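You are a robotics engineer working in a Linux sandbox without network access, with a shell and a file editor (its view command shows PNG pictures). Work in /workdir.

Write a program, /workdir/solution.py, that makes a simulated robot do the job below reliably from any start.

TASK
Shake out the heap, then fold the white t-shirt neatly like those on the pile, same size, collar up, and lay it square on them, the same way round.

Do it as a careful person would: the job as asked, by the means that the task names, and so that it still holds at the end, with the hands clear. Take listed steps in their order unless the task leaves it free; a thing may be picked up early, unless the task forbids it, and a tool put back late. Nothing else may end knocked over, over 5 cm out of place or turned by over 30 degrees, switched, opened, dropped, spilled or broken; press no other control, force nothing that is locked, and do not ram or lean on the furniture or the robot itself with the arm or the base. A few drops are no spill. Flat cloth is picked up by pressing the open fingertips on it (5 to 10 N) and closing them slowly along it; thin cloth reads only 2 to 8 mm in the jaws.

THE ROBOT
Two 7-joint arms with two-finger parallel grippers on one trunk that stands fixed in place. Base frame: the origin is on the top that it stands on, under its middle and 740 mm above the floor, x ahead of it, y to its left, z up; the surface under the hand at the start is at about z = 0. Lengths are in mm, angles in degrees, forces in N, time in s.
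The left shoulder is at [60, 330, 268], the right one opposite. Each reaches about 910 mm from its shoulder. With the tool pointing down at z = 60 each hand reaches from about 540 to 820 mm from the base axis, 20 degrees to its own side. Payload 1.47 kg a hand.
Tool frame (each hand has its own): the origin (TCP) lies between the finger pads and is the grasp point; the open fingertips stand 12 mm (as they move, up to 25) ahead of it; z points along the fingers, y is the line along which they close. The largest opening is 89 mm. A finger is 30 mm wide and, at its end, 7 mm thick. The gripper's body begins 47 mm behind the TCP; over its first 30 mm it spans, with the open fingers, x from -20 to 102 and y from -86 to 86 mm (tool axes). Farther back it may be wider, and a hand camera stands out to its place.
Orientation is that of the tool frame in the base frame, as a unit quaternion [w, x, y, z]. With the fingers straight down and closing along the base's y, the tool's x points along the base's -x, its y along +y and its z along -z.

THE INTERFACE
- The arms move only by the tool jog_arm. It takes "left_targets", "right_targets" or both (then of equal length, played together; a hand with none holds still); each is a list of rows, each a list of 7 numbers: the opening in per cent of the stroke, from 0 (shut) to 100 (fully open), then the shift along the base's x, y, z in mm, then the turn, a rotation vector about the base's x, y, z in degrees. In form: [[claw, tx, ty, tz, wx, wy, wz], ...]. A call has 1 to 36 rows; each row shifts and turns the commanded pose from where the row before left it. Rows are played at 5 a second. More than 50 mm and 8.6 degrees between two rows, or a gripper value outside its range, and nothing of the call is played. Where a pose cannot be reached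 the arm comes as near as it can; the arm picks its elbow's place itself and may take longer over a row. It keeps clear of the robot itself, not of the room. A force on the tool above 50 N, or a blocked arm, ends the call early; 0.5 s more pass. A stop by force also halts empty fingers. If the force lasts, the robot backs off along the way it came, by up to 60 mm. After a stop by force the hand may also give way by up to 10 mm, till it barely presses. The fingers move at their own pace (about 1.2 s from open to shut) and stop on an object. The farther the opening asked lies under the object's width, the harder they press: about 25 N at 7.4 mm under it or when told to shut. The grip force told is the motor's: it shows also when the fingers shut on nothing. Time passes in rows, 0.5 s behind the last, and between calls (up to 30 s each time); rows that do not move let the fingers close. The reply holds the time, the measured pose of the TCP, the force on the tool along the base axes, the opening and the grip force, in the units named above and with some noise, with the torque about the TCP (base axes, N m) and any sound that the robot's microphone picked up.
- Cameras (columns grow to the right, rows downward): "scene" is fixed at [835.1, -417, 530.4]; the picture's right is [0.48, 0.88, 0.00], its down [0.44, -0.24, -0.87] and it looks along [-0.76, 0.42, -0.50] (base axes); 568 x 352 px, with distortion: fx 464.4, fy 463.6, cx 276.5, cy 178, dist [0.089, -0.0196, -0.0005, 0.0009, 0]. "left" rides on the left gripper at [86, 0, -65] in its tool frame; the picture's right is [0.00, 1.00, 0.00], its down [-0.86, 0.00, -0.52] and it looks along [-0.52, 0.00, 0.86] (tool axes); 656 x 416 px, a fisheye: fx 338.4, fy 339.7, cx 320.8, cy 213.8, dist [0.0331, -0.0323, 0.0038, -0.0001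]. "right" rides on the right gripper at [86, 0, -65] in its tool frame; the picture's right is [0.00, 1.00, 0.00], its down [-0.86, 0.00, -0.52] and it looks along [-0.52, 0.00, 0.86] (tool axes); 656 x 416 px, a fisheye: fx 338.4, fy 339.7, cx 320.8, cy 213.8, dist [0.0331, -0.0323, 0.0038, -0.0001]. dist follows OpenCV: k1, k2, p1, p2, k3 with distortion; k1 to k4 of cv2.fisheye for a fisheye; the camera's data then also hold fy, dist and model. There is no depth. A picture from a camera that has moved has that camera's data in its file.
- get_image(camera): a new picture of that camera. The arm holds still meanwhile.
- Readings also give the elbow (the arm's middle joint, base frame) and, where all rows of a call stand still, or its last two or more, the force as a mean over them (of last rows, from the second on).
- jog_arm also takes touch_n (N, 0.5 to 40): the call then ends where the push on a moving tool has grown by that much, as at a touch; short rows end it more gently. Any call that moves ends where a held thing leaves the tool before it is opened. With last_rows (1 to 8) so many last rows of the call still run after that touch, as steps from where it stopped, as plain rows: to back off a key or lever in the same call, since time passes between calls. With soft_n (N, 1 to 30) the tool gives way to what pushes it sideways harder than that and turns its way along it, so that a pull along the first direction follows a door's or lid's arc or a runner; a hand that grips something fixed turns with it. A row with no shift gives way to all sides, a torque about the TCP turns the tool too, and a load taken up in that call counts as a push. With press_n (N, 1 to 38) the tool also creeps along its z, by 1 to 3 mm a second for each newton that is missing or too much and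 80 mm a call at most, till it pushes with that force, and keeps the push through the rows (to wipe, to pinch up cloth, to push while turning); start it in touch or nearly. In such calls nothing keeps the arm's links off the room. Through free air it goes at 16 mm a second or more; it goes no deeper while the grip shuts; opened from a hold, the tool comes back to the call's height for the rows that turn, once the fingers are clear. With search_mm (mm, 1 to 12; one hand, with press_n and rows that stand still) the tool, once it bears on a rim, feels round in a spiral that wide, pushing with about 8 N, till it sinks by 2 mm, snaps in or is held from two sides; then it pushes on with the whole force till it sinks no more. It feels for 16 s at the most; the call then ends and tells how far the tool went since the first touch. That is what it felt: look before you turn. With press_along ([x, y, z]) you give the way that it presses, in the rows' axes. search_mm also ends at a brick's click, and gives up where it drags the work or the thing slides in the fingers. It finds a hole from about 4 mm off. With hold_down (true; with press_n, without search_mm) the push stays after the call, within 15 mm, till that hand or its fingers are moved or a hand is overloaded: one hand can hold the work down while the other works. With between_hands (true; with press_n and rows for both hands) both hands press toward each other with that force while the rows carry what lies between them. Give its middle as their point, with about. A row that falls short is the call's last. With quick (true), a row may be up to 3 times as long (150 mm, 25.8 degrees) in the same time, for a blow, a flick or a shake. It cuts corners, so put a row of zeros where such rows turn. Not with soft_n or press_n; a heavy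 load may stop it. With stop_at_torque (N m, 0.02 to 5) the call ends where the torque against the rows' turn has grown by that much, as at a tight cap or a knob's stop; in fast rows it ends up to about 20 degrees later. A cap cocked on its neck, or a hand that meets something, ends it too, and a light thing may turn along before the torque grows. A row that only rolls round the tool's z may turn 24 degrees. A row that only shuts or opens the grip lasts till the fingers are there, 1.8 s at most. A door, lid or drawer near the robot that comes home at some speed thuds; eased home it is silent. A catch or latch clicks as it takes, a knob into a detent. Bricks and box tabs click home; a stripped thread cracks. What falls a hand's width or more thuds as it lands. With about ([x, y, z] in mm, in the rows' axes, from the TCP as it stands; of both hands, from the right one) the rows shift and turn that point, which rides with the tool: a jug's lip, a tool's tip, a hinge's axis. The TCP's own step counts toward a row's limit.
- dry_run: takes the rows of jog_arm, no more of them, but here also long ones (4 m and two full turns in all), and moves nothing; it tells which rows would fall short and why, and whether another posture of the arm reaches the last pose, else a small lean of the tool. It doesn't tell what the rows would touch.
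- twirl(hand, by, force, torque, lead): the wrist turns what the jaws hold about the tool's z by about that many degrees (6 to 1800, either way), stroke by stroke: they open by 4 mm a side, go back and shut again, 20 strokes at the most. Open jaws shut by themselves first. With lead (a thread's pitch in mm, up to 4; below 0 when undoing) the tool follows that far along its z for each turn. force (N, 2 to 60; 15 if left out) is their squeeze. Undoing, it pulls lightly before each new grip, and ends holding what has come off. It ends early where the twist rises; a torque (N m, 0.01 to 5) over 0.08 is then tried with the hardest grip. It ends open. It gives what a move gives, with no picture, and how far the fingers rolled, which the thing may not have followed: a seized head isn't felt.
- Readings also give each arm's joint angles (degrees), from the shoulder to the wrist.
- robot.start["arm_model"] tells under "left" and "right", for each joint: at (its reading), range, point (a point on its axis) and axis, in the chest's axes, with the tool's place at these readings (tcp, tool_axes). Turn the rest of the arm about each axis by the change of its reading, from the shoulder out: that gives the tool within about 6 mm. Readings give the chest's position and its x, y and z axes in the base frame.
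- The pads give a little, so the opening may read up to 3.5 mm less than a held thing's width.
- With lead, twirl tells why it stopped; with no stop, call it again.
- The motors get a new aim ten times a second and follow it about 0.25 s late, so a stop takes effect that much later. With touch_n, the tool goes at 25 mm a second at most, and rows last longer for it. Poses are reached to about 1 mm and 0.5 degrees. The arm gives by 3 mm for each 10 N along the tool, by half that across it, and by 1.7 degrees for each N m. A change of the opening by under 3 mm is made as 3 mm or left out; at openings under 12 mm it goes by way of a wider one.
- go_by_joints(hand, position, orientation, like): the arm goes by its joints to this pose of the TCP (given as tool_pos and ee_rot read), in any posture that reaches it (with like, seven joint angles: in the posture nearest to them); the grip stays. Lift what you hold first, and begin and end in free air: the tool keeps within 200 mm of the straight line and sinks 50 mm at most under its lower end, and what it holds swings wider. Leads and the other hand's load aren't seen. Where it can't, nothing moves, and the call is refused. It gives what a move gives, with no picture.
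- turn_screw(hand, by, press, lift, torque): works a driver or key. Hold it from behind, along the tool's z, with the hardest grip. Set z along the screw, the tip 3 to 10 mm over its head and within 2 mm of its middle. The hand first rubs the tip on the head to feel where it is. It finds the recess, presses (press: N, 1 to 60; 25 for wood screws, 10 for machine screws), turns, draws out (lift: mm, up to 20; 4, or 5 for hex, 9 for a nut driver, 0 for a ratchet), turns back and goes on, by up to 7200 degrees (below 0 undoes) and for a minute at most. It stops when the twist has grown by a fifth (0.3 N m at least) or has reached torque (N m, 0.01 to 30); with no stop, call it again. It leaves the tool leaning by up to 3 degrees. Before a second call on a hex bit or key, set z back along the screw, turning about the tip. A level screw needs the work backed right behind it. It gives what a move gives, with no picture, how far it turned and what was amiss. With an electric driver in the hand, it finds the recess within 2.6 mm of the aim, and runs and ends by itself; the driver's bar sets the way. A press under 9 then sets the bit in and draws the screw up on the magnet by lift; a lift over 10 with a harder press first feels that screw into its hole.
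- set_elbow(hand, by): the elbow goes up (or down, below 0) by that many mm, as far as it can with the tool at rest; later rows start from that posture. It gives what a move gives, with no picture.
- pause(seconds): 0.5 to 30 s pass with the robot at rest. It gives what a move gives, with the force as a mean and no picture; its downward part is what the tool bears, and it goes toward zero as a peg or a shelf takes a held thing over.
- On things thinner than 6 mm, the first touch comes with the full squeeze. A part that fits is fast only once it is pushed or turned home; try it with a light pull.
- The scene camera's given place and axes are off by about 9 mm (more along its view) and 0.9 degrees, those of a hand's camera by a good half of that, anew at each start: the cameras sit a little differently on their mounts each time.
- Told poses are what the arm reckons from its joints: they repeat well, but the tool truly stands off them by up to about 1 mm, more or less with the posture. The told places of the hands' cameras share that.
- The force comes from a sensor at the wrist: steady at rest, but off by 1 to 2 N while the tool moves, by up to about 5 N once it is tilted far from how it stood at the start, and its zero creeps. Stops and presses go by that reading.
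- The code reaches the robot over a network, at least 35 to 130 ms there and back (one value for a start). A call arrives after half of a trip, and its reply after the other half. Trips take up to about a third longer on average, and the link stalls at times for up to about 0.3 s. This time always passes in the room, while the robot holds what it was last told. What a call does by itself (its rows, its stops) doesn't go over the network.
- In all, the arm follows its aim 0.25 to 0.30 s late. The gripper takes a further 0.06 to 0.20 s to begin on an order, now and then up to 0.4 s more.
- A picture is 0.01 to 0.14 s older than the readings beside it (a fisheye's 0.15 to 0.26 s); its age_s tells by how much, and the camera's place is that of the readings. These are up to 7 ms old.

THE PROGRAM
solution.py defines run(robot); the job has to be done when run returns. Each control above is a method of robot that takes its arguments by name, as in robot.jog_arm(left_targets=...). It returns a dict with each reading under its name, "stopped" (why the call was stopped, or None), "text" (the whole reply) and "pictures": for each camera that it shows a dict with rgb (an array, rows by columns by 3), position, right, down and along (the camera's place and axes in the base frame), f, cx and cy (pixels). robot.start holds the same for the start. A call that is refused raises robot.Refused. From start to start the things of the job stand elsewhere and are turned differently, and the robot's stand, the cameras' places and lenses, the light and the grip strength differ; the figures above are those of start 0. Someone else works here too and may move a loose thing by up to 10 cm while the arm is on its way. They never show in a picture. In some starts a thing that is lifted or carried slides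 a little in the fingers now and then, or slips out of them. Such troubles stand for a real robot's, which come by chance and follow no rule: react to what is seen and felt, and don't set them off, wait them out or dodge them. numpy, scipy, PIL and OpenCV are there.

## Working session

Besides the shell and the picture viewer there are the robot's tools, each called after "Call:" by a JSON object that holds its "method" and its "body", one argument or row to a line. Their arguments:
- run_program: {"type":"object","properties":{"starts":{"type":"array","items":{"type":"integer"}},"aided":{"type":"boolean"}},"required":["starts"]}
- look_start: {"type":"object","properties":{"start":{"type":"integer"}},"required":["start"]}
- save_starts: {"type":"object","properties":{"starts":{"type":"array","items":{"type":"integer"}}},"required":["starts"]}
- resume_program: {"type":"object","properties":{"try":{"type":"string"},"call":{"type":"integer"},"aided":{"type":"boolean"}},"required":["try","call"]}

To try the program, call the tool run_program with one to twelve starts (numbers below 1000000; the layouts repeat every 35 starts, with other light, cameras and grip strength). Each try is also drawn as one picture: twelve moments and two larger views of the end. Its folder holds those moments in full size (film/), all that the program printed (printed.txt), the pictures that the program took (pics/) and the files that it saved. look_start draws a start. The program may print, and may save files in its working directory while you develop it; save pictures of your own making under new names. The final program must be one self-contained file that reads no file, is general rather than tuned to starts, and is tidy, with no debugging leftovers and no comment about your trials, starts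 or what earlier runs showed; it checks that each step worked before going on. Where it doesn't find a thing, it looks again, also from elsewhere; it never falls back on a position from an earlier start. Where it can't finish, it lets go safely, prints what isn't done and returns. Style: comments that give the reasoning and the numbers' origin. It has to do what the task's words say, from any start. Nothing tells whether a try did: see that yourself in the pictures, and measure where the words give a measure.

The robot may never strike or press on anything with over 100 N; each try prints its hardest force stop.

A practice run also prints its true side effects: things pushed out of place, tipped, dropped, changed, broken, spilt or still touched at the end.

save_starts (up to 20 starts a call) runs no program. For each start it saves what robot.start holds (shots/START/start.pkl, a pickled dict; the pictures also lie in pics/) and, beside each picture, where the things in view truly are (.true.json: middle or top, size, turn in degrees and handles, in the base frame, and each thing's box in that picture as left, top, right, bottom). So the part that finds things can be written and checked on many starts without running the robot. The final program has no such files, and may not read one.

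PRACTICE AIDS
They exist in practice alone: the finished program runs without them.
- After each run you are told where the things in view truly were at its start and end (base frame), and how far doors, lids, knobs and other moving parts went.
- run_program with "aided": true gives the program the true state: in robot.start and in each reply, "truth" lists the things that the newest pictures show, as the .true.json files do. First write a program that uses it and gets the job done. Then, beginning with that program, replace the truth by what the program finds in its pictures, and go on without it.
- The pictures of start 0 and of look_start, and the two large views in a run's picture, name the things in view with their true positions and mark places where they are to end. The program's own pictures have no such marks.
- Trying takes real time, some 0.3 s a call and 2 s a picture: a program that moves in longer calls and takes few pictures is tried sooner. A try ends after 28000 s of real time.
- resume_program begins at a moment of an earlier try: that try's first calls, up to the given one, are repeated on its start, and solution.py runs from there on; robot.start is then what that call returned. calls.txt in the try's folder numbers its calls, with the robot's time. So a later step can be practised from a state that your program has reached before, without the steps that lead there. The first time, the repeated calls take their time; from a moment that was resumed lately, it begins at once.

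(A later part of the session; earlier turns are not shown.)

```bash
cd /workdir; cat src/70*.py src/80*.py
```

```text
# ---------------------------------------------------------------- the job
PATIENCE = 1000.0       # s; until then, a result that is not neat is done over
# Ways out for opened hands, as (run, rise). On the second, the rear finger strokes the pinch's pleat flat.
LEAVING, STROKING = ((12, 10), (20, 95)), ((30, 1), (42, 8), (45, 95))


class Job:
    def __init__(self, robot):
        self.arms = Arms(robot)
        self.room = self.eye = None
        self.misses = 0         # pinches in a row that took nothing; the next takes more
        self.mount = {hand: np.zeros(6) for hand in HANDS}

    # ------------------------------------------------------------ looking
    def shot(self, hand):
        return Shot(self.arms.picture(hand), self.arms.poses(), hand, self.mount[hand])

    def pile_in(self, shot):
        return find_pile(Map(shot, PILE_TOP, self.room.table), self.room.table)

    def views(self, *places):
        """Shots from those of the places (arguments of `view`) that the arm can get to."""
        for place in places:
            with suppress(Trouble):
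                yield self.view(*place)

    def survey(self):
        """Finds the table, what stands on it and round it, and the true place of one hand's camera."""
        self.arms.take_view_posture()
        shots = {hand: self.shot(hand) for hand in HANDS}
        self.room = self.arms.room = Room(list(shots.values()))
        pile = self.pile_in(shots["left"]) or self.pile_in(shots["right"])
        for self.eye in HANDS:
            y = SHOULDER[self.eye][1]
            pile = pile or next(filter(None, map(self.pile_in, self.views([[330, y]], [[400, y / 2], 520]))), None)
        if not pile:
            raise GiveUp("the pile is not to be seen")
        self.room.set_pile(pile)
        # The hand nearer to the pile will take the shirt there, and its camera does the looking.
        self.eye = pile.hand
        if not self.calibrate(shots[self.eye]):
            self.calibrate(self.look_at_pile())
        # Leaning back, the camera sees the table's rear edge.
        back = list(islice(self.views([[330, 0], 500, -8], [[360, SHOULDER[self.eye][1] / 3], 500, -8]), 1))
        shot = self.view([300, 0])
        self.room = self.arms.room = Room([shot, *back, shots[self.eye].remounted(self.mount[self.eye])])
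        self.room.set_pile(self.pile_in(shot) or pile)

    def hold_eye(self, pose):
        """Takes the eye's hand to a pose and the other arm as far from it as it goes; tells if it can."""
        pose = eased(self.eye, pose, self.room)
        options = [{self.eye: pose, OTHER[self.eye]: rest} for rest in rests(OTHER[self.eye], self.room)]
        gaps = [clearance({hand: np.array([poses[hand]] * 2) for hand in HANDS}, self.room).min() for poses in options]
        for poses, gap in zip(options, gaps):
            if gap > max(SAFE_GAP, min(max(gaps), AMPLE_GAP) - 5):
                self.arms.travel(poses)
                if self.arms.claw[self.eye] < 100:      # wide open, the fingers hide least
                    self.arms.set_claws([self.eye], 100)
                return True
        return False

    def view(self, point, height=630, lean=25):
        """A shot from over this point; leaning by 31 degrees, the camera would look straight down."""
        if not self.hold_eye([*point, height, 180, lean, 0]):
            raise Trouble("the arms cannot get into place for a look")
        return self.shot(self.eye)

    def calibrate(self, first):
        """Fits the eye's mount to the pile's print, seen in this shot and more; tells if it could."""
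        hand, side = self.eye, -np.sign(SHOULDER[self.eye][1])
        ink = (self.pile_in(first) or self.room.pile).ink
        out = heading(hand, ink)
        sightings = [(first, print_dots(first, ink))]
        # Views near and far, with the hand turned both ways and the print in different parts
        # of the picture: (turn, height, shift toward the middle, shift outward, lean).
        for turn, height, inward, outward, lean in ((90, 400, 240, 0, 25), (90, 150, 120, 0, 0),
                                                    (-45, 150, 0, 0, 0), (-90, 380, 0, 80, 0)):
            point = ink + inward * way(out + 90 * side) + outward * way(out)
            if self.hold_eye([*point, height, heading(hand, point) + 180 + side * turn, *(lean * way(out))]):
                shot = self.shot(hand)
                sightings.append((shot, print_dots(shot, ink)))
        count = max(len(dots) for _, dots in sightings)
        sightings = [(shot, dots) for shot, dots in sightings if len(dots) == count]
        mount = camera_mount(sightings) if count > 1 and len(sightings) > 2 else None
        say('calib', len(sightings), count, FITS and np.round(FITS[-1].x[:7], 1).tolist(), FITS and float(np.abs(FITS[-1].fun).max()))
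        if mount is not None:
            self.mount[hand] = mount
        return mount is not None

    def note_pile(self, shot, least=0.0):
        """Updates the pile's place, if the shot shows it bare and at least this far from the known one."""
        known, pile = self.room.pile, self.pile_in(shot)
        if pile and abs(pile.light - known.light) < 0.12 and abs(pile.width / known.width - 1) < 0.05 \
                and abs(pile.length / known.length - 1) < 0.05:
            moved = norm(pile.corners() - known.corners()).max()
            if moved >= least:
                self.room.set_pile(pile)
            if moved > 20:
                self.room.places = self.room.landings = None

    def look(self, height=6):
        """The shirt as it lies now; if it is not all in view, from other places too."""
        cloth = None
        points = [[300, 0], [330, -200], [330, 200]]
        for point in points:
            shot = self.view(point)
            self.note_pile(shot, 12)
            with suppress(Trouble):
                cloth = Cloth(Map(shot, height, self.room.table), self.room)
                if cloth.whole or point is not points[0]:
                    return cloth
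                points[1] = np.clip(cloth.middle - [40, 0], [240, -230], [400, 230])
        if cloth:
            return cloth
        raise GiveUp("the white shirt is not to be seen")

    def look_at_pile(self):
        return self.view(self.room.pile.frame.origin - [30, 0], 480)

    # ------------------------------------------------------------ handling
    def pinch(self, plan, gape=44, least=1.0):
        """Sets the plan's hands on the cloth, this wide open (mm), and gathers at least so much of it."""
        hands = list(plan.start)
        say('  pinch', float(plan.worth), *[(h[0], np.round(p).astype(int).tolist()) for h, p in plan.start.items()])
        try:
            self.arms.travel(plan.over)
            self.arms.set_claws(hands, min(gape + 8 * self.misses, 84) / STROKE * 100)
            self.arms.move([plan.start])
            press = dict(press_n=7, press_along=[0, 0, -1])
            for _ in range(3):      # each call sinks by some 25 mm
                self.arms.jog({hand: [STILL] * 7 for hand in hands}, **press)
                if all(self.arms.force(hand)[2] > 3 for hand in hands):
                    break
            for _ in range(3):      # a fold that pops out of the closing jaws ends the call
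                with suppress(Slipped):
                    self.arms.set_claws(hands, 0, **press)
                    break
        except Trouble:
            self.room.shunned += plan.start.values()
            raise
        if not all(self.arms.holds(hand, least) for hand in hands):
            self.misses += 1
            self.arms.set_claws(hands, 35)
            self.arms.rise(hands)
            raise Missed("a pinch took no cloth")
        self.misses = 0
        return hands

    def check_hold(self, hands):
        if not all(map(self.arms.holds, hands)):
            raise Slipped("the shirt slipped out of a hand")

    def carry(self, stops, step=46.0):
        try:
            self.arms.move(stops, step)
        except Trouble:
            if all(map(self.arms.holds, stops[-1])):        # not a slip, so the way is at fault
                self.room.shunned += stops[-1].values()
            raise
        self.check_hold(stops[-1])

    def let_go(self, hands, away, way_out):
        """Opens a little and leaves in the direction `away`, off the cloth's edge, by (run, rise)."""
        self.arms.set_claws(hands, 35)
        poses = self.arms.poses()
        for share in (1, 0.6, 0):       # less far, if something is in the way
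            stops = [{hand: eased(hand, poses[hand] + [*(share * run * way(away)), rise, 0, 0, 0], self.room)
                      for hand in hands} for run, rise in way_out]
            gaps = clearance(tracks_through(poses, stops), self.room)
            if gaps.min() > min(gaps[0], 0) - 8:
                break
        self.arms.move(stops)

    def set_down(self):
        """After a mishap: whatever is still held goes down on the table, and the hands open."""
        holding = [hand for hand in HANDS if self.arms.holds(hand) and self.arms.pose(hand)[2] > HOVER + 20][:1]
        self.arms.set_claws([hand for hand in HANDS if hand not in holding], 50)
        for hand in holding:
            point = GRID.reshape(-1, 2)[self.room.workable.argmax()]
            pose = eased(hand, [*point, HOVER, heading(hand, point) + 180, 0, 0], self.room)
            with suppress(Trouble):
                self.arms.travel({hand: pose, OTHER[hand]: rests(OTHER[hand], self.room)[0]})
            self.arms.set_claws([hand], 50)
        with suppress(Trouble):
            self.arms.rise(HANDS)

    def insist(self, faults):
        """Starts over for any fault, as long as there is time for that."""
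        if faults and self.arms.reading["time"] < PATIENCE:
            raise Trouble(", ".join(faults))

    def shake(self, hands, direction):
        """Quick strokes to and fro, which make folds and sleeves fall out."""
        poses = self.arms.poses()
        stroke = max((np.array([*(length * way(direction)), 0, 0, 0, 0]) for length in (70, -70)),
                     key=lambda shift: min(SAFE_GAP, clearance(
                         tracks_through(poses, [{hand: poses[hand] + shift for hand in hands}]), self.room).min()))
        self.arms.jog({hand: [stroke, STILL, -stroke, STILL] * 2 for hand in hands}, quick=True)
        self.check_hold(hands)

    def stretch(self, hands, longest):
        """Parts the hands until the cloth between them is taut (it gives about 0.1 N a mm)."""
        line = self.arms.pose(hands[0])[:2] - self.arms.pose(hands[1])[:2]
        span, line = norm(line), unit(line)
        while span < longest - 6:
            pull = (self.arms.force(hands[1]) - self.arms.force(hands[0]))[:2] @ line / 2
            if pull > 1.8:
                return span - 6
            step = min(16 if pull < 0.8 else 8, (longest - span) / 2)
            poses = self.arms.poses()
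            self.carry([{hand: eased(hand, poses[hand] + [*(side * step * line), 0, 0, 0, 0], self.room)
                         for hand, side in zip(hands, (1, -1))}])
            span += 2 * step
        return span

    def lay(self, plan, frame):
        """Lifts the shirt, stretches it if two hands hold it, shakes it and lays it down."""
        say('lay to', frame.origin, frame.angle)
        hands = self.pinch(plan)
        self.carry(plan.stops[:LIFTED])
        down = plan.stops[LIFTED:]
        if len(hands) == 2:
            line = down[-1]["left"][:2] - down[-1]["right"][:2]
            short = np.array([*((norm(line) - self.stretch(hands, norm(line))) * unit(line)), 0, 0, 0, 0])
            say('  span', float(norm(line) - norm(short)))
            # The hands share what the cloth is shorter than planned; evenly, if there is room for that.
            ways = [[{hand: eased(hand, stop[hand] + share * short, self.room) for hand, share in zip(HANDS, (-left, 1 - left))}
                     for stop in down] for left in (0.5, 0.25, 0.75, 0, 1)]
            down = max(ways, key=lambda stops: min(0, clearance(tracks_through(self.arms.poses(), stops), self.room).min()))
        self.shake(hands, frame.angle)
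        self.carry(down)
        self.let_go(hands, frame.angle, STROKING)
        return frame

    def handle(self, plan, gape, least=1.0, way_out=LEAVING):
        """Pinches, follows a plan, and leaves in the direction of its last move."""
        if not plan:
            raise Trouble("the arms cannot do the next step where the shirt lies")
        hands = self.pinch(plan, gape, least)
        if plan.swing:
            self.carry(plan.stops[:4], 38)
            self.carry(plan.stops[4:4 + plan.swing], 140)
        self.carry(plan.stops[4 + plan.swing if plan.swing else 0:], 38)
        self.let_go(hands, angle_of(sum(plan.stops[-1][hand] - plan.stops[-3][hand] for hand in hands)), way_out)

    def plan_ahead(self, folding=False):
        """Works out, backward from the pile, where the steps before can take place."""
        room = self.room
        if not room.landings:
            room.stations = stations(room)
            room.landings = landings(room)
        if folding and room.landings and not room.places:
            room.places = folding_places(room)
        if not room.landings or folding and not room.places:
            raise GiveUp("there is no room to fold the shirt and take it to the pile")

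    # ------------------------------------------------------------ shaking out
    def draw_out(self, spots):
        """Lifts the shirt by one tip, shakes it and draws it out; what hung lowest then trails."""
        hang = 550      # from a hem corner to the far sleeve
        frames = layings([(0, 0), (0, 60 - hang), (0, 10 - hang)], oblong(90, 120, 400),
                         [(-60, -hang - 50), (60, -hang - 50)], self.room)
        for spot in spots:
            hands = [hand for hand in HANDS if plan_for({hand: (spot, [])}, self.room)]
            found = best_laying(frames[:80], lambda frame: best_of(
                dragging_plan(hand, spot, hang, frame, self.room) for hand in hands))
            if found:
                return self.lay(*found)
        raise GiveUp("no part of the shirt can be reached")

    def spread(self, cloth, tips):
        """Lays the shirt from two of its tips, stretched; gives the frame, or None if it cannot."""
        hang = 370      # under the line between two corners
        spots = [cloth.spot(tip) for tip in tips]
        pairs = hand_orders(spots, self.room)
        for span in (540, 480):     # the diagonal; failing room for that, from sleeve to sleeve
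            frames = layings([(span / 2 - 15, 0), (15 - span / 2, 0), (150, 20 - hang), (-150, 20 - hang)],
                             oblong(160, 30, hang), curtain(hang), self.room)
            found = best_laying(frames, lambda frame: best_of(
                laying_plan(pair, span, hang, frame, self.room) for pair in pairs), 12)
            if found:
                return self.lay(*found)
        return None

    def can_fold(self, shirt):
        """Whether the shirt lies nearly as well for what follows as in the best place."""
        self.plan_ahead(folding=True)
        ease = ease_of_folding(shirt, self.room)
        say('  ease', float(ease), 'best', float(self.room.places[0][0]))
        return ease > self.room.places[0][0] - 45

    def lay_by_hem(self, cloth, shirt, face_up):
        """Lays the shirt out by its hem, face down if its face is known. Gives the frame, or
        None if it cannot, and whether the face is up afterwards."""
        self.plan_ahead(folding=True)
        task = (cloth.hem_spots(shirt), shirt.angle, face_up, self.room.places, self.room)
        found = hem_laying(*task)
        say('hem', shirt.origin, shirt.angle, 'face_up', face_up, 'ink', len(cloth.ink), 'direct', bool(found), len(self.room.places))
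        found = found or hem_shifting(*task)
        if not found:
            return None, None
        plan, frame, turns = found
        say('  turns', turns)
        self.lay(plan, frame)
        return frame, None if face_up is None else face_up != turns

    def shake_out(self):
        """Gets the shirt to lie flat and face down where it can be folded.

        What hangs lowest from one tip is a corner, and what hangs lowest from that is the
        corner opposite. Held by those two, a third corner hangs lowest; with the farther of
        the two it makes the pair of sleeves or of hem corners. Laid from the sleeves, the hem
        shows, and laid from the hem, the shirt lies flat."""
        laid, face_up, done, self.misses = None, None, [], 0
        while len(done) < 16 and self.misses < 6:
            cloth = self.look()
            shirt, likeness = find_hem(cloth, laid)
            say('state', float(likeness), done)
            if likeness > 0.86 and cloth.lies_flat(shirt):
                face_up = len(cloth.ink) > 40
                if not face_up and self.can_fold(shirt):
                    return shirt
            with suppress(Missed):
                step, frame = "hem", None
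                if likeness > 0.86 and done[-6:] != ["hem"] * 6 and self.misses < 3:
                    frame, face_up = self.lay_by_hem(cloth, shirt, face_up)
                if not frame:
                    face_up = None
                    step, frame = self.unfold(cloth, laid, done)
                laid = frame
                done.append(step)
        raise Trouble("the shirt does not come to lie flat")

    def unfold(self, cloth, laid, done):
        """Spreads the shirt or draws it out, as the last laying allows; gives which, and the frame."""
        tips = []
        if laid:
            tips.append(cloth.farthest(laid.angle + 180))
            ends = [cloth.farthest(laid.angle + turn) for turn in ((0,) if done[-1] == "draw" else (70, -70))]
            other = max(ends, key=lambda end: norm(end - tips[0]))
            say('  tips', float(norm(tips[0] - other)))
            corners = done[-1] != "draw" or norm(tips[0] - other) > 480 or done[-3:] == ["draw"] * 3
            if corners and "draw" in done[-6:] and done[-3:] != ["spread"] * 3 and self.misses < 2:
                frame = self.spread(cloth, [tips[0], other])
                if frame:
                    return "spread", frame
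        spots = cloth.spots_on_pile() + [cloth.spot(tip) for tip in tips + cloth.tips()]
        skipped = self.misses // 2 % len(spots)
        return "draw", self.draw_out(spots[skipped:] + spots[:skipped])

    # ------------------------------------------------------------ folding
    def persist(self, step, shirt, height):
        """Looks and does a step, again if a pinch takes nothing; someone may have moved the shirt."""
        for _ in range(3):
            with suppress(Missed):
                return step(self.look(height), shirt)
        raise Trouble("the fingers get no hold of the shirt")

    def half_width(self):
        """Of the shirt with its sides folded in; the steps that follow widen it a little."""
        return (self.room.pile.width - 2) / 2

    def fold_side(self, cloth, shirt, side, line):
        """Folds in a side with its sleeve, about the line |u| = `line`."""
        u, v = shirt.of(cloth.edge)
        sleeve = np.clip(v[np.argmax(np.where(v > 260, side * u + 0.1 * v, -np.inf))] - 12, 335, 385)
        corner = cloth.ends(shirt, side * (cloth.side(shirt, side, [40]) - 25))[0][0] + 20
        tip, edge = cloth.side(shirt, side, [sleeve, corner]) - [10, 6]
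        say('flap', side, np.array([tip, sleeve, edge, corner]), line)
        # Closing the fingers draws the whole shirt toward them, by 7 mm at the sleeve and 16 at the hem.
        # Where the hands have no room at the very tips, they take the cloth farther in.
        plans = ((flap_plan(shirt, side, [(min(tip, most), sleeve), (edge, corner + up)], line + np.array([7, 16]),
                            self.room), cost) for most, up, cost in ((250, 0, 0), (210, 0, 15), (190, 25, 25)))
        self.handle(best_of(costing(plan, cost) for plan, cost in plans), 44)
        return shirt

    def fold_first_side(self, cloth, shirt):
        hem = cloth.along_sides(shirt, (1, -1), 250)[0]
        return self.fold_side(cloth, Frame(hem.origin, angle_of(cloth.neck(hem) - hem.origin)), 1, self.half_width())

    def fold_second_side(self, cloth, shirt):
        """Parallel to the first; where that is off, width and collar share the error."""
        edge, strays = cloth.along_sides(shirt, (1,), 430)
        shirt = Frame(edge.at(-self.half_width(), 0), edge.angle)
        neck = shirt.of(cloth.neck(shirt))[0]
        say('one flap: stray', float(np.ptp(strays)), 'neck', float(neck), 'other side', cloth.side(shirt, -1, [40, 240]))
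        if np.ptp(strays) > 25 or abs(neck) > 25 or not abs(cloth.side(shirt, -1, [40])[0] - HALF_BODY) < 35:
            raise Trouble("the first side is not folded in straight")
        return self.fold_side(cloth, shirt, -1, self.half_width() - neck / 4)

    def fold_hem(self, cloth, shirt):
        """Turns the hem's half over onto the collar's, which is limp and would not stay smooth."""
        pile = self.room.pile
        shirt, edges = cloth.along_sides(shirt, (1, -1), 430)
        widths, (neck, length) = edges[0] - edges[1], shirt.of(cloth.neck(shirt))
        say('strip', widths[::3], 'neck', float(neck), 'len', float(length))
        if widths.max() > pile.width + 45 or abs(length - SHIRT_LENGTH) > 35:
            raise Trouble("the second side is not folded in")
        if widths.max() > pile.width + 26 or abs(np.median(widths) - pile.width + 1) > 17 or abs(neck) > 20:
            self.insist(["the sides are not folded in evenly"])
        across = edges[:, 0] + [-17, 17]
        places = list(zip(across, cloth.ends(shirt, across)[0] + 17))
        self.handle(halving_plan(shirt, places, length + OVERSHOOT, self.room), 58, 2.95)
        return shirt

    def roll_over(self, cloth, shirt):
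        """Brings front and collar to the top. A pinch that reads under 4 mm has not all layers."""
        folded = Folded(cloth, shirt.angle)
        if abs(folded.length - SHIRT_LENGTH / 2) > 50:
            raise Trouble("the hem is not folded over")
        self.plan_ahead()
        self.handle(best_rolling(folded, self.room), 44, 4, ((12, 6), (25, 8), (28, 95)))
        return Frame(folded.frame.origin, folded.frame.angle + 180)

    # ------------------------------------------------------------ stacking
    def carry_folded(self, plan, folded):
        """A pinch that reads under 6.3 mm mostly has only one half, and the shirt would unfold."""
        self.handle(plan, folded.gape, 6.3 - 0.5 * self.misses, STROKING)

    def stack(self, cloth, shirt):
        """Carries the shirt onto the pile; first to a better place, if the arms need that."""
        for may_stage in (True, True, False):
            folded = Folded(cloth, shirt.angle)
            self.insist(folded.faults(self.room.pile, 6))
            folded.find_holds(5 * self.misses)
            self.note_pile(self.look_at_pile())
            self.plan_ahead()
            direct = stacking_plan(folded, self.room)
            staged, station = staging_plan(folded, self.room) if may_stage else (None, None)
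            plan = best_of([direct, staged])
            say('stack', direct and float(direct.worth), plan and float(plan.worth))
            self.carry_folded(plan, folded)
            if plan is direct:
                return
            cloth, shirt.angle = self.look(16), station.angle

    def square_up(self):
        """Looks at the shirt on the pile and lays it anew if it is off; gives what is still amiss."""
        pile = self.room.pile
        for tries_left in (2, 1, 0):
            shot = self.look_at_pile()
            under, cloth = (Cloth(Map(shot, PILE_TOP + rise, self.room.table), self.room, True) for rise in (0, 14))
            frame = pile_under(under.view, under.mask, pile)
            if frame is not pile.frame:
                say('pile was', pile.frame.origin, pile.frame.angle, 'now', frame.origin, frame.angle)
                pile.frame, self.room.landings = frame, None
                self.room.set_pile(pile)
            folded = Folded(cloth, pile.frame.angle)
            faults, off = folded.faults(pile), folded.off_edges(pile)
            if not tries_left or faults or off < 21:
                break
            self.plan_ahead()
            folded.find_holds(5 * self.misses)
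            plan = stacking_plan(folded, self.room)
            if not plan:
                break
            with suppress(Missed):
                self.carry_folded(plan, folded)
        return faults + ["it does not lie square on the pile"] * int(off > 23)

    def attempt(self):
        """The whole job, from any state of the shirt; gives what is still amiss."""
        shirt = self.shake_out()
        # Each step checks the one before; the outline lies higher with each fold.
        for step, height in ((self.fold_first_side, 6), (self.fold_second_side, 8), (self.fold_hem, 10),
                             (self.roll_over, 16), (self.stack, 16)):
            shirt = self.persist(step, shirt, height)
        faults = self.square_up()
        self.insist(faults)
        return faults


def run(robot):
    job = Job(robot)
    try:
        job.survey()
        for attempts_left in range(9, -1, -1):
            try:
                faults = job.attempt()
                print("Not done well: " + ", ".join(faults) if faults else "The shirt lies folded on the pile.")
                return
            except (Trouble, robot.Refused, ValueError) as trouble:      # ValueError: a fit to an outline failed
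                if not attempts_left or job.arms.reading["time"] > PATIENCE + 300:
                    raise GiveUp(trouble) from None
                print(f"Starting over: {trouble}")
                say('TROUBLE', __import__('traceback').format_exc()[-500:])
                job.set_down()
    except (GiveUp, Trouble, robot.Refused) as reason:
        say('STOP', __import__('traceback').format_exc()[-500:])
        if job.room and job.room.pile:
            with suppress(Trouble, robot.Refused):
                job.set_down()
        print(f"Not done: the shirt is not folded on the pile ({reason}).")
```

```bash
cd /workdir; ls dev runs | tr '\n' ' '; echo; cat dev/logp.py; cat dev/st.py; cat dev/big.py; cat dev/fin.py; cat dev/t25.py; cat dev/rooms.py
```

```text
dev: big.py bites.py brief.py cam.py ctx.py ctxdata.py ctxdata_017.py design.py e1.py e10.py e11.py e12.py e13.py e14.py e15.py e16.py e17.py e18.py e19.py e2.py e20.py e21.py e22.py e23.py e24.py e25.py e26.py e27.py e28.py e29.py e3.py e30.py e31.py e32.py e33.py e34.py e35.py e36.py e37.py e38.py e39.py e4.py e40.py e41.py e42.py e43.py e44.py e5.py e6.py ed.py fake.py feas.py feas2.py fin.py flaps.py flat.py hand.py hems.py ids.py kin.py lib0.py lib1.py lib2.py logp.py mk.sh off.py ov.py pics.py post.sh res.py res2.py rooms.pkl rooms.py row.py sheet.py shk.py sl.py sl2.py st.py stackim.py stages.py states.py strips.py t1.py t10.py t11.py t12.py t13.py t14.py t15.py t16.py t17.py t18.py t19.py t2.py t20.py t21.py t22.py t23.py t24.py t25.py t3.py t4.py t5.py t6.py t7.py t8.py t9.py tk.py tow.py tru.py var.py var.sh vis1.py zoom.py  runs: 002_start1 004_start10 005_start10 005_start11 005_start19 005_start35 006_start10 007_start10 007_start11 007_start19 007_start35 008_start0 008_start16 008_start22 008_start23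 008_start27 008_start28 008_start30 008_start33 008_start4 008_start6 008_start7 008_start8 009_start11 010_start0 010_start1 010_start10 010_start2 010_start22 010_start27 010_start28 010_start30 010_start33 010_start4 010_start5 010_start6 011_start0 011_start1 011_start10 011_start11 011_start19 011_start2 011_start22 011_start33 011_start35 011_start4 011_start6 011_start7 012_start33 013_start33 014_start10 015_start0 015_start1 015_start10 015_start2 015_start22 015_start27 015_start28 015_start30 015_start33 015_start4 015_start5 015_start6 016_start1 017_start0 017_start1 017_start10 017_start11 017_start2 017_start22 017_start30 017_start33 017_start4 017_start5 017_start6 017_start7 018_start11 019_start11 020_start11 021_start11 022_start11 023_start11 024_start11 025_start11 026_start11 027_start11 028_start11 029_start11 030_start11 031_start11 032_start11 033_start11 034_start11 035_start0 036_start11 036_start12 036_start13 036_start14 036_start15 036_start16 036_start17 036_start3 036_start6 036_start7 036_start8 036_start9 037_start18 037_start19 037_start20 037_start21 037_start23 037_start24 037_start25 037_start26 037_start29 037_start31 037_start32 037_start34 038_start11 039_start11 040_start11 041_start11 042_start11 043_start11 044_start11 045_start11 046_start11 047_start11 048_start11 049_start11 050_start11 051_start11 052_start11 053_start11 054_start11 055_start11 056_start0 056_start13 056_start17 056_start2 056_start22 056_start23 056_start27 056_start33 056_start34 056_start4 056_start6 056_start9 057_start33 058_start11 059_start11 060_start11 061_start33 062_start33 063_start33 064_start39 064_start41 064_start42 064_start49 064_start51 064_start54 064_start57 064_start58 064_start63 064_start65 064_start66 064_start71 065_start37 065_start38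 065_start40 065_start44 065_start45 065_start50 065_start52 065_start62 065_start68 065_start76 065_start92 065_start98 


# ---- development only: log of calls with truth
import time as _time, pickle as _pickle
_T0 = _time.time(); _LOG = open('log.txt', 'w'); TRUTH = {}; _N = [0]; _SAVED = []
def _i(v): return str([round(float(x)) for x in np.ravel(v)]).replace(' ', '')
def say(*a): print(*[_i(x) if isinstance(x, np.ndarray) else (round(x, 2) if isinstance(x, float) else x) for x in a], file=_LOG, flush=True)
def _truth(r):
    for t in r.get('truth', []): TRUTH[t['name'].split()[-2] if 'shirt' in t['name'] else t['name']] = t
_call = Arms.call
def _logged(self, control, **k):
    import inspect
    if not _N[0]: _truth(self.robot.start)
    who = [f.function for f in inspect.stack()[1:7] if f.function not in ('jog', 'move', 'call', 'set_claws', 'picture', 'run', '<module>')][:2]
    try: r = _call(self, control, **k)
    except Exception as e:
        say('REFUSED', control, who, str(e)[:300]); raise
    _N[0] += 1; _truth(r); R = self.reading
    if control == 'get_image':
        W = TRUTH.get('white')
        say(f"{_N[0]} t={R['time']:.0f} pic {k['camera']}", *(['own', _i(W['own_corners'][0]), _i(W['own_corners'][1]), _i(W['own_corners'][2]), _i(W['own_corners'][3]), 'neck', _i(W['neck']), 'top', W['top_z']] if W and 'own_corners' in W else []))
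        _SAVED.append(dict(n=_N[0], cam=k['camera'], truth=dict(TRUTH), poses=self.poses()))
        _pickle.dump(_SAVED, open('looks.pkl', 'wb'))
    else:
        say(f"{_N[0]} [{_time.time()-_T0:.0f}] t={R['time']:.0f} {'<'.join(who)}", *[f"{h[0].upper()}{_i(self.pose(h))} w{R[h+'_width']} F{_i(R[h+'_contact_force'])} e{norm(elbow_up(h,self.pose(h)[None])[0][0]-R[h+'_elbow']):.0f}" for h in HANDS], r['stopped'] or '', *[l[:80] for l in r['text'].split('\n') if 'out of reach' in l])
    return r
Arms.call = _logged

_shot = Job.shot
def _shot2(self, hand):
    s = _shot(self, hand); _SAVED[-1]['mount'] = self.mount[hand].copy(); _pickle.dump(_SAVED, open('looks.pkl', 'wb')); return s
Job.shot = _shot2

_survey = Job.survey
def _survey2(self):
    _survey(self); R = self.room; P = R.pile; G = TRUTH.get('grey')
    _pickle.dump(dict(eye=self.eye, mount=self.mount[self.eye].tolist(), table=np.packbits(R.table).tobytes(), basket=np.packbits(R.off_basket < 0).tobytes(), walls=[(o.tolist(), float(d)) for o, d in R.walls],
        pile=(P.frame.origin.tolist(), P.frame.angle, float(P.width), float(P.length), P.ink.tolist(), float(P.light))), open('room.pkl', 'wb'))
    say('surveyed', P.frame.origin, P.frame.angle, float(P.width), float(P.length), *(['err', P.frame.origin - G['centre'][:2], float(wrap(P.frame.angle - G['yaw'] - 90))] if G else []), 'walls', [(round(float(angle_of(o))), round(d)) for o, d in R.walls])
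Job.survey = _survey2
import sys,pickle; sys.path.insert(0,'/workdir/dev')
from off import *
S.say=lambda *a:0
D=pickle.load(open('/workdir/out/states.pkl','rb'))
def cloth(d):
    c=S.Cloth.__new__(S.Cloth); c.mask=np.unpackbits(d['mask'])[:S.MIDDLE.size].reshape(S.MIDDLE.shape)>0; c.points,c.edge=S.GRID[c.mask],S.outline(c.mask); c.middle=c.points.mean(0); c.depth=S.depth_in(c.mask); c.ink=d['ink']; c.whole=d['whole']
    c.view=types.SimpleNamespace(height=6,shot=types.SimpleNamespace(place=d['place'])); return c
def tile(d,pts=(),txt='',k=.8,cropx=0):
    im=d['im'].copy(); F=S.Frame(*d['F']); to=lambda p:np.round((300-np.array(F.of(np.asarray(p)[:2])))*.5).astype(int).tolist()
    for c,col in zip(d['own'],[(0,0,255)]*2+[(255,0,0)]*2+[(0,200,0)]): cv2.circle(im,to(c),3,col,-1)
    for i,p in enumerate(pts): cv2.circle(im,to(p),7,[(0,255,255),(255,0,255),(255,255,0),(0,140,255)][i%4],2)
    if cropx: im=np.ascontiguousarray(im[:,cropx:-cropx])
    cv2.putText(im,f"{d['key'][1:]}@{d['n']}",(2,14),0,.5,(0,255,255),1); cv2.putText(im,' '.join(f'{a}{b}' for a,b in d['held'] or [])+' '+txt,(2,294),0,.5,(0,255,255),1)
    return cv2.resize(im,None,fx=k,fy=k,interpolation=cv2.INTER_AREA)
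# large top views: big.py 064 57:93,110 39:115
import sys; sys.path.insert(0,'/workdir/dev')
from off import *; from fin import local,marks
ims=[]
for a in sys.argv[2:]:
    s,ns=a.split(':'); L={l['n']:l for l in looks(f'/workdir/runs/{sys.argv[1]}_start{s}')}
    for n in ns.split(','):
        l=L[int(n)]; W=l['truth']['white']; h=np.mean(W['own_corners'][:2],0)[:2]; nk=np.array(W['neck'][:2],float); F=S.Frame((h+nk)/2,S.angle_of(nk-h))
        im,to=local(l['shot'],F,6,290,.85); marks(im,to,l); cv2.putText(im,f"{s}@{n} {W['top_z']:.0f}",(2,14),0,.5,(0,255,255),1); ims.append(im)
sheet(ims,min(len(ims),3 if len(ims)<7 else 4),'/workdir/out/a.png')
# result on the pile: top view with the true pile outline and measures.  fin.py 032 033 017:2
import sys; sys.path.insert(0,'/workdir/dev')
from off import *
def local(shot,F,z,half=190,k=1.0):
    g=np.arange(-half,half,1/k); P=F.at(-g[None],-g[:,None]); at=shot.pixels(np.concatenate([P,np.full(P.shape[:2]+(1,),z)],-1)).astype(np.float32)
    im=cv2.remap(shot.picture['rgb'],at,None,cv2.INTER_CUBIC)[:,:,::-1].astype(float); return np.clip(im*225/np.percentile(im,98),0,255).astype(np.uint8).copy(),lambda p:np.round((half-np.stack(F.of(p),-1))*k).astype(np.int32)
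def marks(im,to,l):
    W=l['truth'].get('white')
    for c,col in zip(W['own_corners']+[W['neck']],[(0,0,255)]*2+[(255,0,0)]*2+[(0,200,0)]): cv2.circle(im,to(np.array(c[:2])).tolist(),2,col,-1)
def result(run,name,l=None):
    l=l or [l for l in looks(run) if l['cam']!='scene' and 'grey' in l['truth']][-1]; G=l['truth']['grey']; F=S.Frame(G['centre'][:2],G['yaw']+90); W=l['truth']['white']
    im,to=local(l['shot'],F,56,160); g=cv2.GaussianBlur(im.astype(np.float32).mean(2),(0,0),1); m=S.ndi.binary_fill_holes(g>0.8*np.median(g[100:220,100:220])); lab,n=S.ndi.label(S.ndi.binary_opening(m,iterations=2)); m=lab==lab[160,160]
    txt=''
    if m.sum()>20000:
        r,c=np.nonzero(m); e=[]
        for M in (m,m[:,::-1],m.T,m.T[:,::-1]):
            rows=M[M.any(1)]; x=160-rows.argmax(1); k=len(x); e.append((np.median(x[k//6:-k//6]),x.max()))
        (_,_),(a,b),t=cv2.minAreaRect(np.column_stack([c,r]).astype(np.float32)); e=np.array(e)
        txt=f'size {e[0,0]+e[1,0]:.0f}x{e[2,0]+e[3,0]:.0f} edges(L,R,collar,fold) {(e[:,0]-[107.5,107.5,122,122]).round().astype(int).tolist()} max {(e[:,1]-[107.5,107.5,122,122]).round().astype(int).tolist()} turn {S.wrap(t,90):.0f} fill {m.sum()/a/b:.2f}'
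    cv2.polylines(im,[to(F.at(np.array([-1,1,1,-1])*107.5,np.array([-1,-1,1,1])*122))],True,(0,0,255),1); marks(im,to,l); cv2.putText(im,name,(2,14),0,.5,(0,255,255),1)
    print(name,txt,'neck',np.round(F.of(np.array(W['neck'][:2]))).astype(int).tolist(),'top',W['top_z']); return im
if __name__=='__main__':
    ims=[]
    for a in sys.argv[1:]:
        k,*s=a.split(':')
        for run in ([f'runs/{k}_start{x}' for x in s[0].split(',')] if s else sorted(glob.glob(f'runs/{k}_*'))):
            try: ims.append(result(run,run[5:].replace('_start',':')))
            except Exception as e: print(run,repr(e))
    sheet(ims,min(len(ims),5 if len(ims)<11 else 6),'out/a.png')
import sys,time; sys.path.insert(0,'/workdir/dev')
from st import *; from rooms import *
key,ns=sys.argv[1],[int(a) for a in sys.argv[2:]]
R=room_key(key); t=time.time(); R.stations=S.stations(R); R.landings=S.landings(R); R.places=S.folding_places(R); print('cpu',round(time.time()-t),[(round(w),f.origin.astype(int).tolist(),int(f.angle),s) for w,f,s in R.places[:9]])
for d in D:
    if d['key']==key and d['n'] in ns:
        c=cloth(d); sh,l=S.find_hem(c,S.Frame(*d['laid'])); sp=c.hem_spots(sh); print(d['n'],'laid',d['laid'],'hem',sh.origin.round(),round(sh.angle),[s.point.round() for s in sp],'orders',len(S.hand_orders(sp,R)))
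        for o in (sp,sp[::-1]): print('   ',explain(lambda:S.plan_for({h:(s,[]) for h,s in zip(S.HANDS,o)},R),R))
        P=[S.halving_plan(sh,[(-83,7),(83,7)],490,R)]+[S.flap_plan(sh,s,[(200,360),(168,20)],(107,116),R) for s in (1,-1)]+[S.best_rolling(S.Packet(S.Frame(sh.at(0,360),sh.angle),length=246,reach=260),R)]
        print('   worths',[p and round(p.worth) for p in P]); print('   ',explain(lambda:S.halving_plan(sh,[(-83,7),(83,7)],490,R),R))
from off import *
def from_dict(C):
    R=S.Room.__new__(S.Room); un=lambda b:np.unpackbits(np.frombuffer(b,np.uint8))[:S.MIDDLE.size].reshape(S.MIDDLE.shape)>0
    R.table=un(C['table']); R.on_table=S.depth_in(R.table); b=un(C['basket']); R.off_basket=-S.depth_in(b) if b.any() else np.full(b.shape,999.); R.walls=[(np.array(o),x) for o,x in C['walls']]; R.shunned=[]; R.places=R.stations=R.landings=None
    p=C['pile']; R.set_pile(S.Pile(S.Frame(p[0],p[1]),p[2],p[3],np.array(p[4]),p[5])); return R
def room_of(s):
    f=sorted(glob.glob(f'/workdir/runs/*_start{s}/room.pkl'))
    if f: return from_dict(pickle.load(open(f[0],'rb')))
    L=looks(f'/workdir/runs/015_start{s}'); eye=L[-1]['cam']; first=[l for l in L if l['cam']==eye][0]['shot'].remounted(L[-1]['mount'])
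    room=S.Room([L[-2]['shot'],L[-1]['shot'],first]); room.set_pile(S.find_pile(S.Map(L[-2]['shot'],40,room.table),room.table) or S.find_pile(S.Map(first,40,room.table),room.table)); return room
def room_key(a):
    if ':' not in str(a): return room_of(int(a))
    k,s=a.split(':'); return from_dict(pickle.load(open(f'/workdir/runs/{k}_start{s}/room.pkl','rb')))
def room_map(room,label=''):
    im=np.zeros(S.MIDDLE.shape+(3,),np.uint8); im[room.table]=70; im[room.free>0]=110; im[room.workable>0]=150; im[room.off_basket<0]=(200,120,0); im[room.off_pile<0]=(0,160,0)
    for o,d in room.walls: im[np.abs(S.GRID@o-d)<2]=(0,0,255)
    dot(im,room.pile.frame.at(0,100),(255,255,255),4)
    for h in S.HANDS: dot(im,S.SHOULDER[h],(255,255,255),32)
    return im
def fin_map(im,label):
    im=np.ascontiguousarray(im[60:560][::-1,::-1]); cv2.putText(im,label,(5,25),0,.9,(0,255,255),2); return cv2.resize(im,None,fx=.55,fy=.55,interpolation=cv2.INTER_AREA)
def room_key(a):
    if ':' not in str(a): return from_dict(pickle.load(open('/workdir/dev/rooms.pkl','rb'))[int(a)])
    k,s=a.split(':'); return from_dict(pickle.load(open(f'/workdir/runs/{k}_start{s}/room.pkl','rb')))
def explain(f,room):
    g=S.LEAST_GAP; S.LEAST_GAP=-45
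    try: p=f()
    finally: S.LEAST_GAP=g
    if not p: return 'none'
    T=S.tracks_through(p.over,[p.start,*p.stops]); return round(p.worth),why(T,room)
```

```bash
cd /workdir; cat dev/brief.py; export OMP_NUM_THREADS=1 OPENBLAS_NUM_THREADS=1; python3 dev/brief.py 065 40,52,50,62,76 | cut -c1-220
```

```text
# condensed log: brief.py 056 2,9 [from_call]
import sys,re
k=sys.argv[1]
for s in sys.argv[2].split(','):
    print('=====',s); n=0;t=0; lo=int(sys.argv[3]) if len(sys.argv)>3 else 0; hi=int(sys.argv[4]) if len(sys.argv)>4 else 9999; out=[]
    for l in open(f'runs/{k}_start{s}/log.txt'):
        l=l.rstrip(); m=re.match(r'(\d+) (\[\d+\] )?t=(\d+) (\S+)',l)
        if m:
            n,t=int(m[1]),int(m[3])
            if 'STOP' in l or 'stopped' in l: print('   !!',l[:300])
            continue
        if lo<=n<=hi and not l.startswith(('  pinch','  tips','lay to','  span','  turns','  under 0','  File','    ','Traceback')): print(f'{n}/{t}s',re.sub(r"\[('\w+',? ?)+\]",lambda m:''.join(w[1] for w in m[0][1:-1].split(', ')),l)[:170])
===== 40
13/21s calib 4 4 [4.3, -0.1, -12.7, 0.6, 0.5, 0.5, -5.7] 1.41
17/25s surveyed [364,-525] 177.03 203.0 223.0 err [4,0] 0.03 walls [(-180, 225), (180, 236)]
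18/25s state 0.43 []
28/46s state 0.4 []
41/74s state 0.64 d
54/101s state 0.63 dd
73/136s state 0.59 dds
93/176s state 0.94 ddss
93/176s    flat? 16.86 25.18 -131.01
93/176s hem [228,68] 355.93 face_up None ink 7 direct True 24
114/247s state 0.88 ddssh
114/247s    flat? 5.44 38.13 2.38
114/247s hem [285,-208] 79.74 face_up None ink 0 direct True 24
133/285s state 0.89 ddsshh
133/285s    flat? 7.59 39.39 0.19
133/285s hem [261,-206] 78.57 face_up None ink 0 direct True 24
152/324s state 0.9 ddsshhh
152/324s    flat? 6.37 38.84 -1.04
152/324s hem [254,-213] 79.02 face_up None ink 0 direct True 24
171/363s state 0.89 ddsshhhh
171/363s    flat? 13.91 39.05 -9.8
171/363s hem [278,-212] 78.25 face_up None ink 0 direct True 24
189/400s state 0.93 ddsshhhhh
189/400s    flat? 12.34 23.44 -7.12
189/400s hem [329,-198] 90.43 face_up None ink 0 direct True 24
208/440s state 0.9 ddsshhhhhh
208/440s    flat? 9.89 33.79 -4.08
218/464s STOP Traceback (most recent call last):
218/464s <run_path>.GiveUp: dev cut
218/464s 
===== 52
13/24s calib 4 4 [0.5, -3.4, 14.7, 0.5, -0.8, 0.4, -1.3] 1.64
17/30s surveyed [476,-512] 181.42 203.0 226.0 err [2,-6] -0.58 walls [(-179, 123), (180, 136)]
18/30s state 0.41 []
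28/50s state 0.4 []
42/83s state 0.51 d
56/119s state 0.59 dd
76/160s state 0.61 dds
94/199s state 0.7 ddss
111/238s state 0.57 ddsss
125/267s state 0.56 ddsssd
139/295s state 0.66 ddsssdd
153/325s state 0.6 ddsssddd
170/360s state 0.58 ddsssddds
186/395s state 0.64 ddsssdddss
206/436s state 0.56 ddsssdddsss
216/461s STOP Traceback (most recent call last):
216/461s <run_path>.GiveUp: dev cut
216/461s 
===== 50
13/22s calib 5 4 [-3.0, -2.7, 1.0, 0.5, 0.4, 0.6, -2.3] 1.74
17/28s surveyed [396,-380] 188.64 201.0 224.0 err [1,-1] -0.36 walls [(180, 170), (180, 182)]
18/28s state 0.43 []
29/48s state 0.39 []
47/86s state 0.55 d
68/130s state 0.58 ds
88/171s state 0.66 dss
107/209s state 0.5 dsss
121/242s state 0.55 dsssd
141/284s state 0.69 dsssds
162/326s state 0.98 dsssdss
162/326s    flat? 13.83 36.63 -111.17
162/326s hem [495,2] 166.7 face_up None ink 0 direct True 23
180/395s state 0.99 dsssdssh
180/395s    flat? 10.83 11.81 10.39
180/395s hem [278,-198] 68.48 face_up True ink 364 direct False 23
200/441s state 0.69 dsssdsshs
212/472s STOP Traceback (most recent call last):
212/472s <run_path>.GiveUp: dev cut
212/472s 
===== 62
13/21s calib 4 4 [2.9, -1.2, 1.2, 0.3, -0.4, 0.4, -0.6] 0.81
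17/26s surveyed [330,456] -47.87 200.0 226.0 err [1,-1] -0.87 walls [(-45, 522), (180, 320)]
20/29s state 0.39 []
34/64s state 0.57 d
51/120s state 0.63 ds
65/173s TROUBLE solution.py", line 1703, in lay
65/173s <run_path>.Trouble: a move ended early (out of reach)
65/173s 
72/186s state 0.8 []
77/196s TROUBLE f.lay(*found)
77/196s <run_path>.Trouble: a move ended early (out of reach)
77/196s 
84/205s state 0.8 []
98/245s state 0.51 d
115/304s state 0.66 ds
133/362s state 0.77 dss
156/439s state 0.57 dsss
167/470s STOP Traceback (most recent call last):
167/470s <run_path>.GiveUp: dev cut
167/470s 
===== 76
13/21s calib 4 4 [1.4, 2.5, 0.5, -0.1, -0.5, -0.2, -4.3] 1.09
19/28s surveyed [328,406] -48.11 200.0 223.0 err [-2,-4] 0.89 walls [(-44, 526), (180, 320)]
22/32s state 0.39 []
36/65s state 0.69 d
56/134s state 0.95 ds
56/134s    flat? 8.22 13.94 -23.85
56/134s hem [138,61] 340.17 face_up None ink 0 direct True 11
79/208s state 0.99 dsh
79/208s    flat? 8.57 16.77 5.24
79/208s hem [593,163] 202.11 face_up True ink 373 direct True 11
97/247s state 1.0 dshh
97/247s    flat? 6.8 8.7 13.76
97/247s   ease -45.98 best -12.56
98/247s flap 1 [190,385,171,23] 99.0
113/281s one flap: stray 9.0 neck -5.22 other side [167,172]
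113/281s flap -1 [204,381,162,15] 100.3
127/309s strip [195,194,195,196,197,197,193,190,189] neck -15.9 len 484.45
127/309s TROUBLE ght)
127/309s <run_path>.Trouble: the arms cannot do the next step where the shirt lies
127/309s 
130/313s state 0.73 []
148/348s state 0.71 d
165/406s state 0.62 ds
178/468s STOP Traceback (most recent call last):
178/468s <run_path>.GiveUp: dev cut
178/468s 
```

```bash
cd /workdir; ls runs/065_start92 runs/065_start92/pics | head -60; head -c 2500 runs/065_start92/calls.txt; echo; cat runs/065_start92/pics/*020*.json | head -50; cat dev/off.py
```

```text
runs/065_start92:
calls.txt
film
film.png
log.txt
looks.pkl
pics
printed.txt
room.pkl
solution.py

runs/065_start92/pics:
000_left.json
000_left.png
000_right.json
000_right.png
000_scene.json
000_scene.png
004_left.json
004_left.png
005_right.json
005_right.png
009_right.json
009_right.png
011_right.json
011_right.png
014_right.json
014_right.png
016_right.json
016_right.png
019_right.json
019_right.png
021_right.json
021_right.png
022_right.json
022_right.png
046_right.json
046_right.png
067_right.json
067_right.png
091_right.json
091_right.png
113_right.json
113_right.png
134_right.json
134_right.png
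154_right.json
154_right.png
155_right.json
155_right.png
170_right.json
170_right.png
183_right.json
183_right.png
197_right.json
197_right.png
211_right.json
211_right.png
225_right.json
225_right.png
1 4.5 s go_by_joints
2 8.8 s go_by_joints
3 8.9 s get_image
4 9.0 s get_image
5 12.1 s go_by_joints
6 15.2 s go_by_joints
7 15.3 s get_image
8 17.0 s go_by_joints
9 17.1 s get_image
10 20.9 s go_by_joints
11 21.0 s get_image
12 23.1 s go_by_joints
13 23.3 s get_image
14 26.1 s go_by_joints
15 26.3 s get_image
16 28.0 s go_by_joints
17 28.1 s get_image
18 29.6 s get_image
19 33.7 s go_by_joints
20 36.8 s go_by_joints
21 38.5 s jog_arm
22 39.8 s jog_arm
23 41.9 s jog_arm
24 43.6 s jog_arm
25 48.2 s jog_arm
26 50.0 s go_by_joints
27 50.9 s jog_arm
28 53.3 s jog_arm
29 57.4 s jog_arm
30 59.9 s go_by_joints
31 62.1 s jog_arm
32 63.4 s jog_arm
33 64.9 s jog_arm
34 68.0 s go_by_joints
35 70.4 s go_by_joints
36 70.5 s get_image
37 73.6 s go_by_joints
38 75.9 s go_by_joints
39 77.2 s jog_arm
40 78.5 s jog_arm
41 80.6 s jog_arm
42 82.3 s jog_arm
43 86.1 s jog_arm
44 88.4 s jog_arm
45 92.1 s jog_arm
46 93.8 s go_by_joints
47 95.5 s jog_arm
48 97.0 s jog_arm
49 98.5 s jog_arm
50 100.9 s go_by_joints
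51 103.3 s go_by_joints
52 103.4 s get_image
53 108.7 s go_by_joints
54 111.5 s go_by_joints
55 113.2 s jog_arm
56 114.3 s jog_arm
57 116.4 s jog_arm
58 122.1 s jog_arm
59 125.7 s jog_arm
60 127.4 s jog_arm
61 128.3 s jog_arm
62 130.6 s jog_arm
63 133.3 s jog_arm
64 135.1 s go_by_joints
65 137.0 s jog_arm
66 138.5 s jog_arm
67 140.1 s jog_arm
68 143.3 s go_by_joints
69 145.3 s go_by_joints
70 147.0 s jog_arm
71 147.2 s get_image
72 153.2 s go_by_joints
73 156.2 s go_by_joints
74 157.9 s jog_arm
75 159.0 s jog_arm
76 161.2 s jog_arm
77 167.0 s jog_arm
78 170.9 s jog_arm
79 171.9 s jog_arm
80 174.2 s jog_arm
81 176.8 s jog_arm
82 178.6 s go_by_joints
83 180.8 s jog_arm
84 182.3 s jog_arm
85 184.0 s jog_arm
86 186.4 s go_by_joints
87 191.0 s go_by_joints
88 192.7 s jog_arm
89 192.9 s get_image
90 222.5 s go_by_joints
91 224.9 s go_by_joints
92 226.6 s jog_arm
93 227.7 s jog_arm
94 229.8 s jog_arm
95 231.7 s jog_arm
96 237.2 s jog_arm
97 238.1 s jog_arm
98 240.9 s jog_arm
99 243.3 s jog_arm
100 245.4 s go_by_joints
101 248.8 s jog_arm
102 250.3 s jog_arm
103 251.9 s jog_arm
104 254.7 s go_by_joints
105 259.9 s go_by_joints
106 261.7 s jog_arm
107 261.8 s get_image
108 265.8 s go_by_joints
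109 269.0 s go_by_joints
110 270.7 s jog_arm
111 272.6 s jog_arm
112 274.7 s jog_arm
113 276.4 s jog_arm
114 283.7 s jog_arm
115 286.7 s jog_arm
116 289.2 s jog_arm
117 291.9 s go_by_joints
118 295.3 s jog_arm
119 296.8 s jog_arm
120 299.1 s jog_arm
121 302.2 s go_by_joints
122 307.6 s go_by_
import sys,glob,pickle,json,numpy as np,cv2,types,os
sys.path.insert(0,'/workdir/dev')
from cam import load; from sheet import sheet
S=types.ModuleType('S'); exec(compile(''.join(open(f).read() for f in sorted(glob.glob('/workdir/src/*.py'))),'ALL','exec'),S.__dict__)
def looks(run,mount=None):
    L=pickle.load(open(run+'/looks.pkl','rb'))
    fs=[f for f in sorted(glob.glob(run+'/pics/*.png')) if not os.path.basename(f).startswith('000')]
    assert len(fs)>=len(L),(len(fs),len(L))
    fs=fs[-len(L):] if len(fs)>len(L) else fs
    for l,f in zip(L,fs):
        l['file']=f
        if l['cam']!='scene':
            m=l.get('mount',np.zeros(6)) if mount is None else mount[l['cam']]
            l['shot']=S.Shot(load(f),l['poses'],l['cam'],m)
    return L
def crop(im,box):
    x0,x1,y0,y1=box; g=S.GRID[0,0]
    return im[int((x0-g[0])/2):int((x1-g[0])/2),int((y0-g[1])/2):int((y1-g[1])/2)]
def colour(shot,z=0,dim=True):
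    c,seen=shot.from_above(z); im=(np.exp(c)-4).clip(0,255).astype(np.uint8)[:,:,::-1].copy()
    if dim: im[~seen]//=3
    return im
def px(p): return np.round((np.asarray(p)-S.GRID[0,0])[...,::-1]/2).astype(np.int32)
def poly(im,P,c,closed=True): cv2.polylines(im,[px(P)],closed,c,1)
def dot(im,p,c,r=3): cv2.circle(im,px(p[:2]).tolist(),r,c,-1)
def cont(im,m,c): cv2.drawContours(im,cv2.findContours(m.astype(np.uint8),cv2.RETR_LIST,cv2.CHAIN_APPROX_NONE)[0],-1,c,1)
NAMES='u1 u2 elb f1 f2 f3 wr fl g190 g140 b+ b- cam fin+ fin-'.split()
def why(tracks,room,post=None):
    out=[]; B={}
    for h in S.HANDS:
        P=tracks[h]; e,w,sp=post[h] if post else S.elbow_up(h,P); b=S.arm_balls(h,P,e,w); B[h]=b; fl,z=b[...,:2],b[...,2]
        if len(P)<2: continue
        G={'mast':S.norm(fl)-S.MAST_RADIUS,'room':room.gap(fl,z),'pile':room.over_pile(fl,z)}
        c=np.hypot(S.norm(fl-S.SHOULDER[h][:2]),np.maximum(z-268,0))-68; c[:,:7]=np.inf; G['own']=c
        G['other']=np.hypot(S.norm(fl-S.SHOULDER[S.OTHER[h]][:2]),np.maximum(z-380,0))-np.interp(z,[100,220],[68,108])
        zz=z.copy(); zz[:,-2:]=999; G['table']=zz
        for n,g in G.items():
            g=g-S.BALL_RADII; i,k=np.unravel_index(g.argmin(),g.shape); out.append((g.min(),f'{h[0]}:{n}:{NAMES[k]}@{i}/{len(P)}'))
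        i=sp.argmin(); out.append((sp[i]+7,f'{h[0]}:limit@{i}/{len(P)}{P[i].round().astype(int).tolist()}'))
    g=S.norm(B['left'][:,:,None]-B['right'][:,None])-S.BALLS_APART; i,a,b=np.unravel_index(g.argmin(),g.shape); out.append((g.min(),f'pair:{NAMES[a]}-{NAMES[b]}@{i}/{len(g)}'))
    return [f'{g:.0f} {n}' for g,n in sorted(out) if g<=5]cat: 'runs/065_start92/pics/*020*.json': No such file or directory
```

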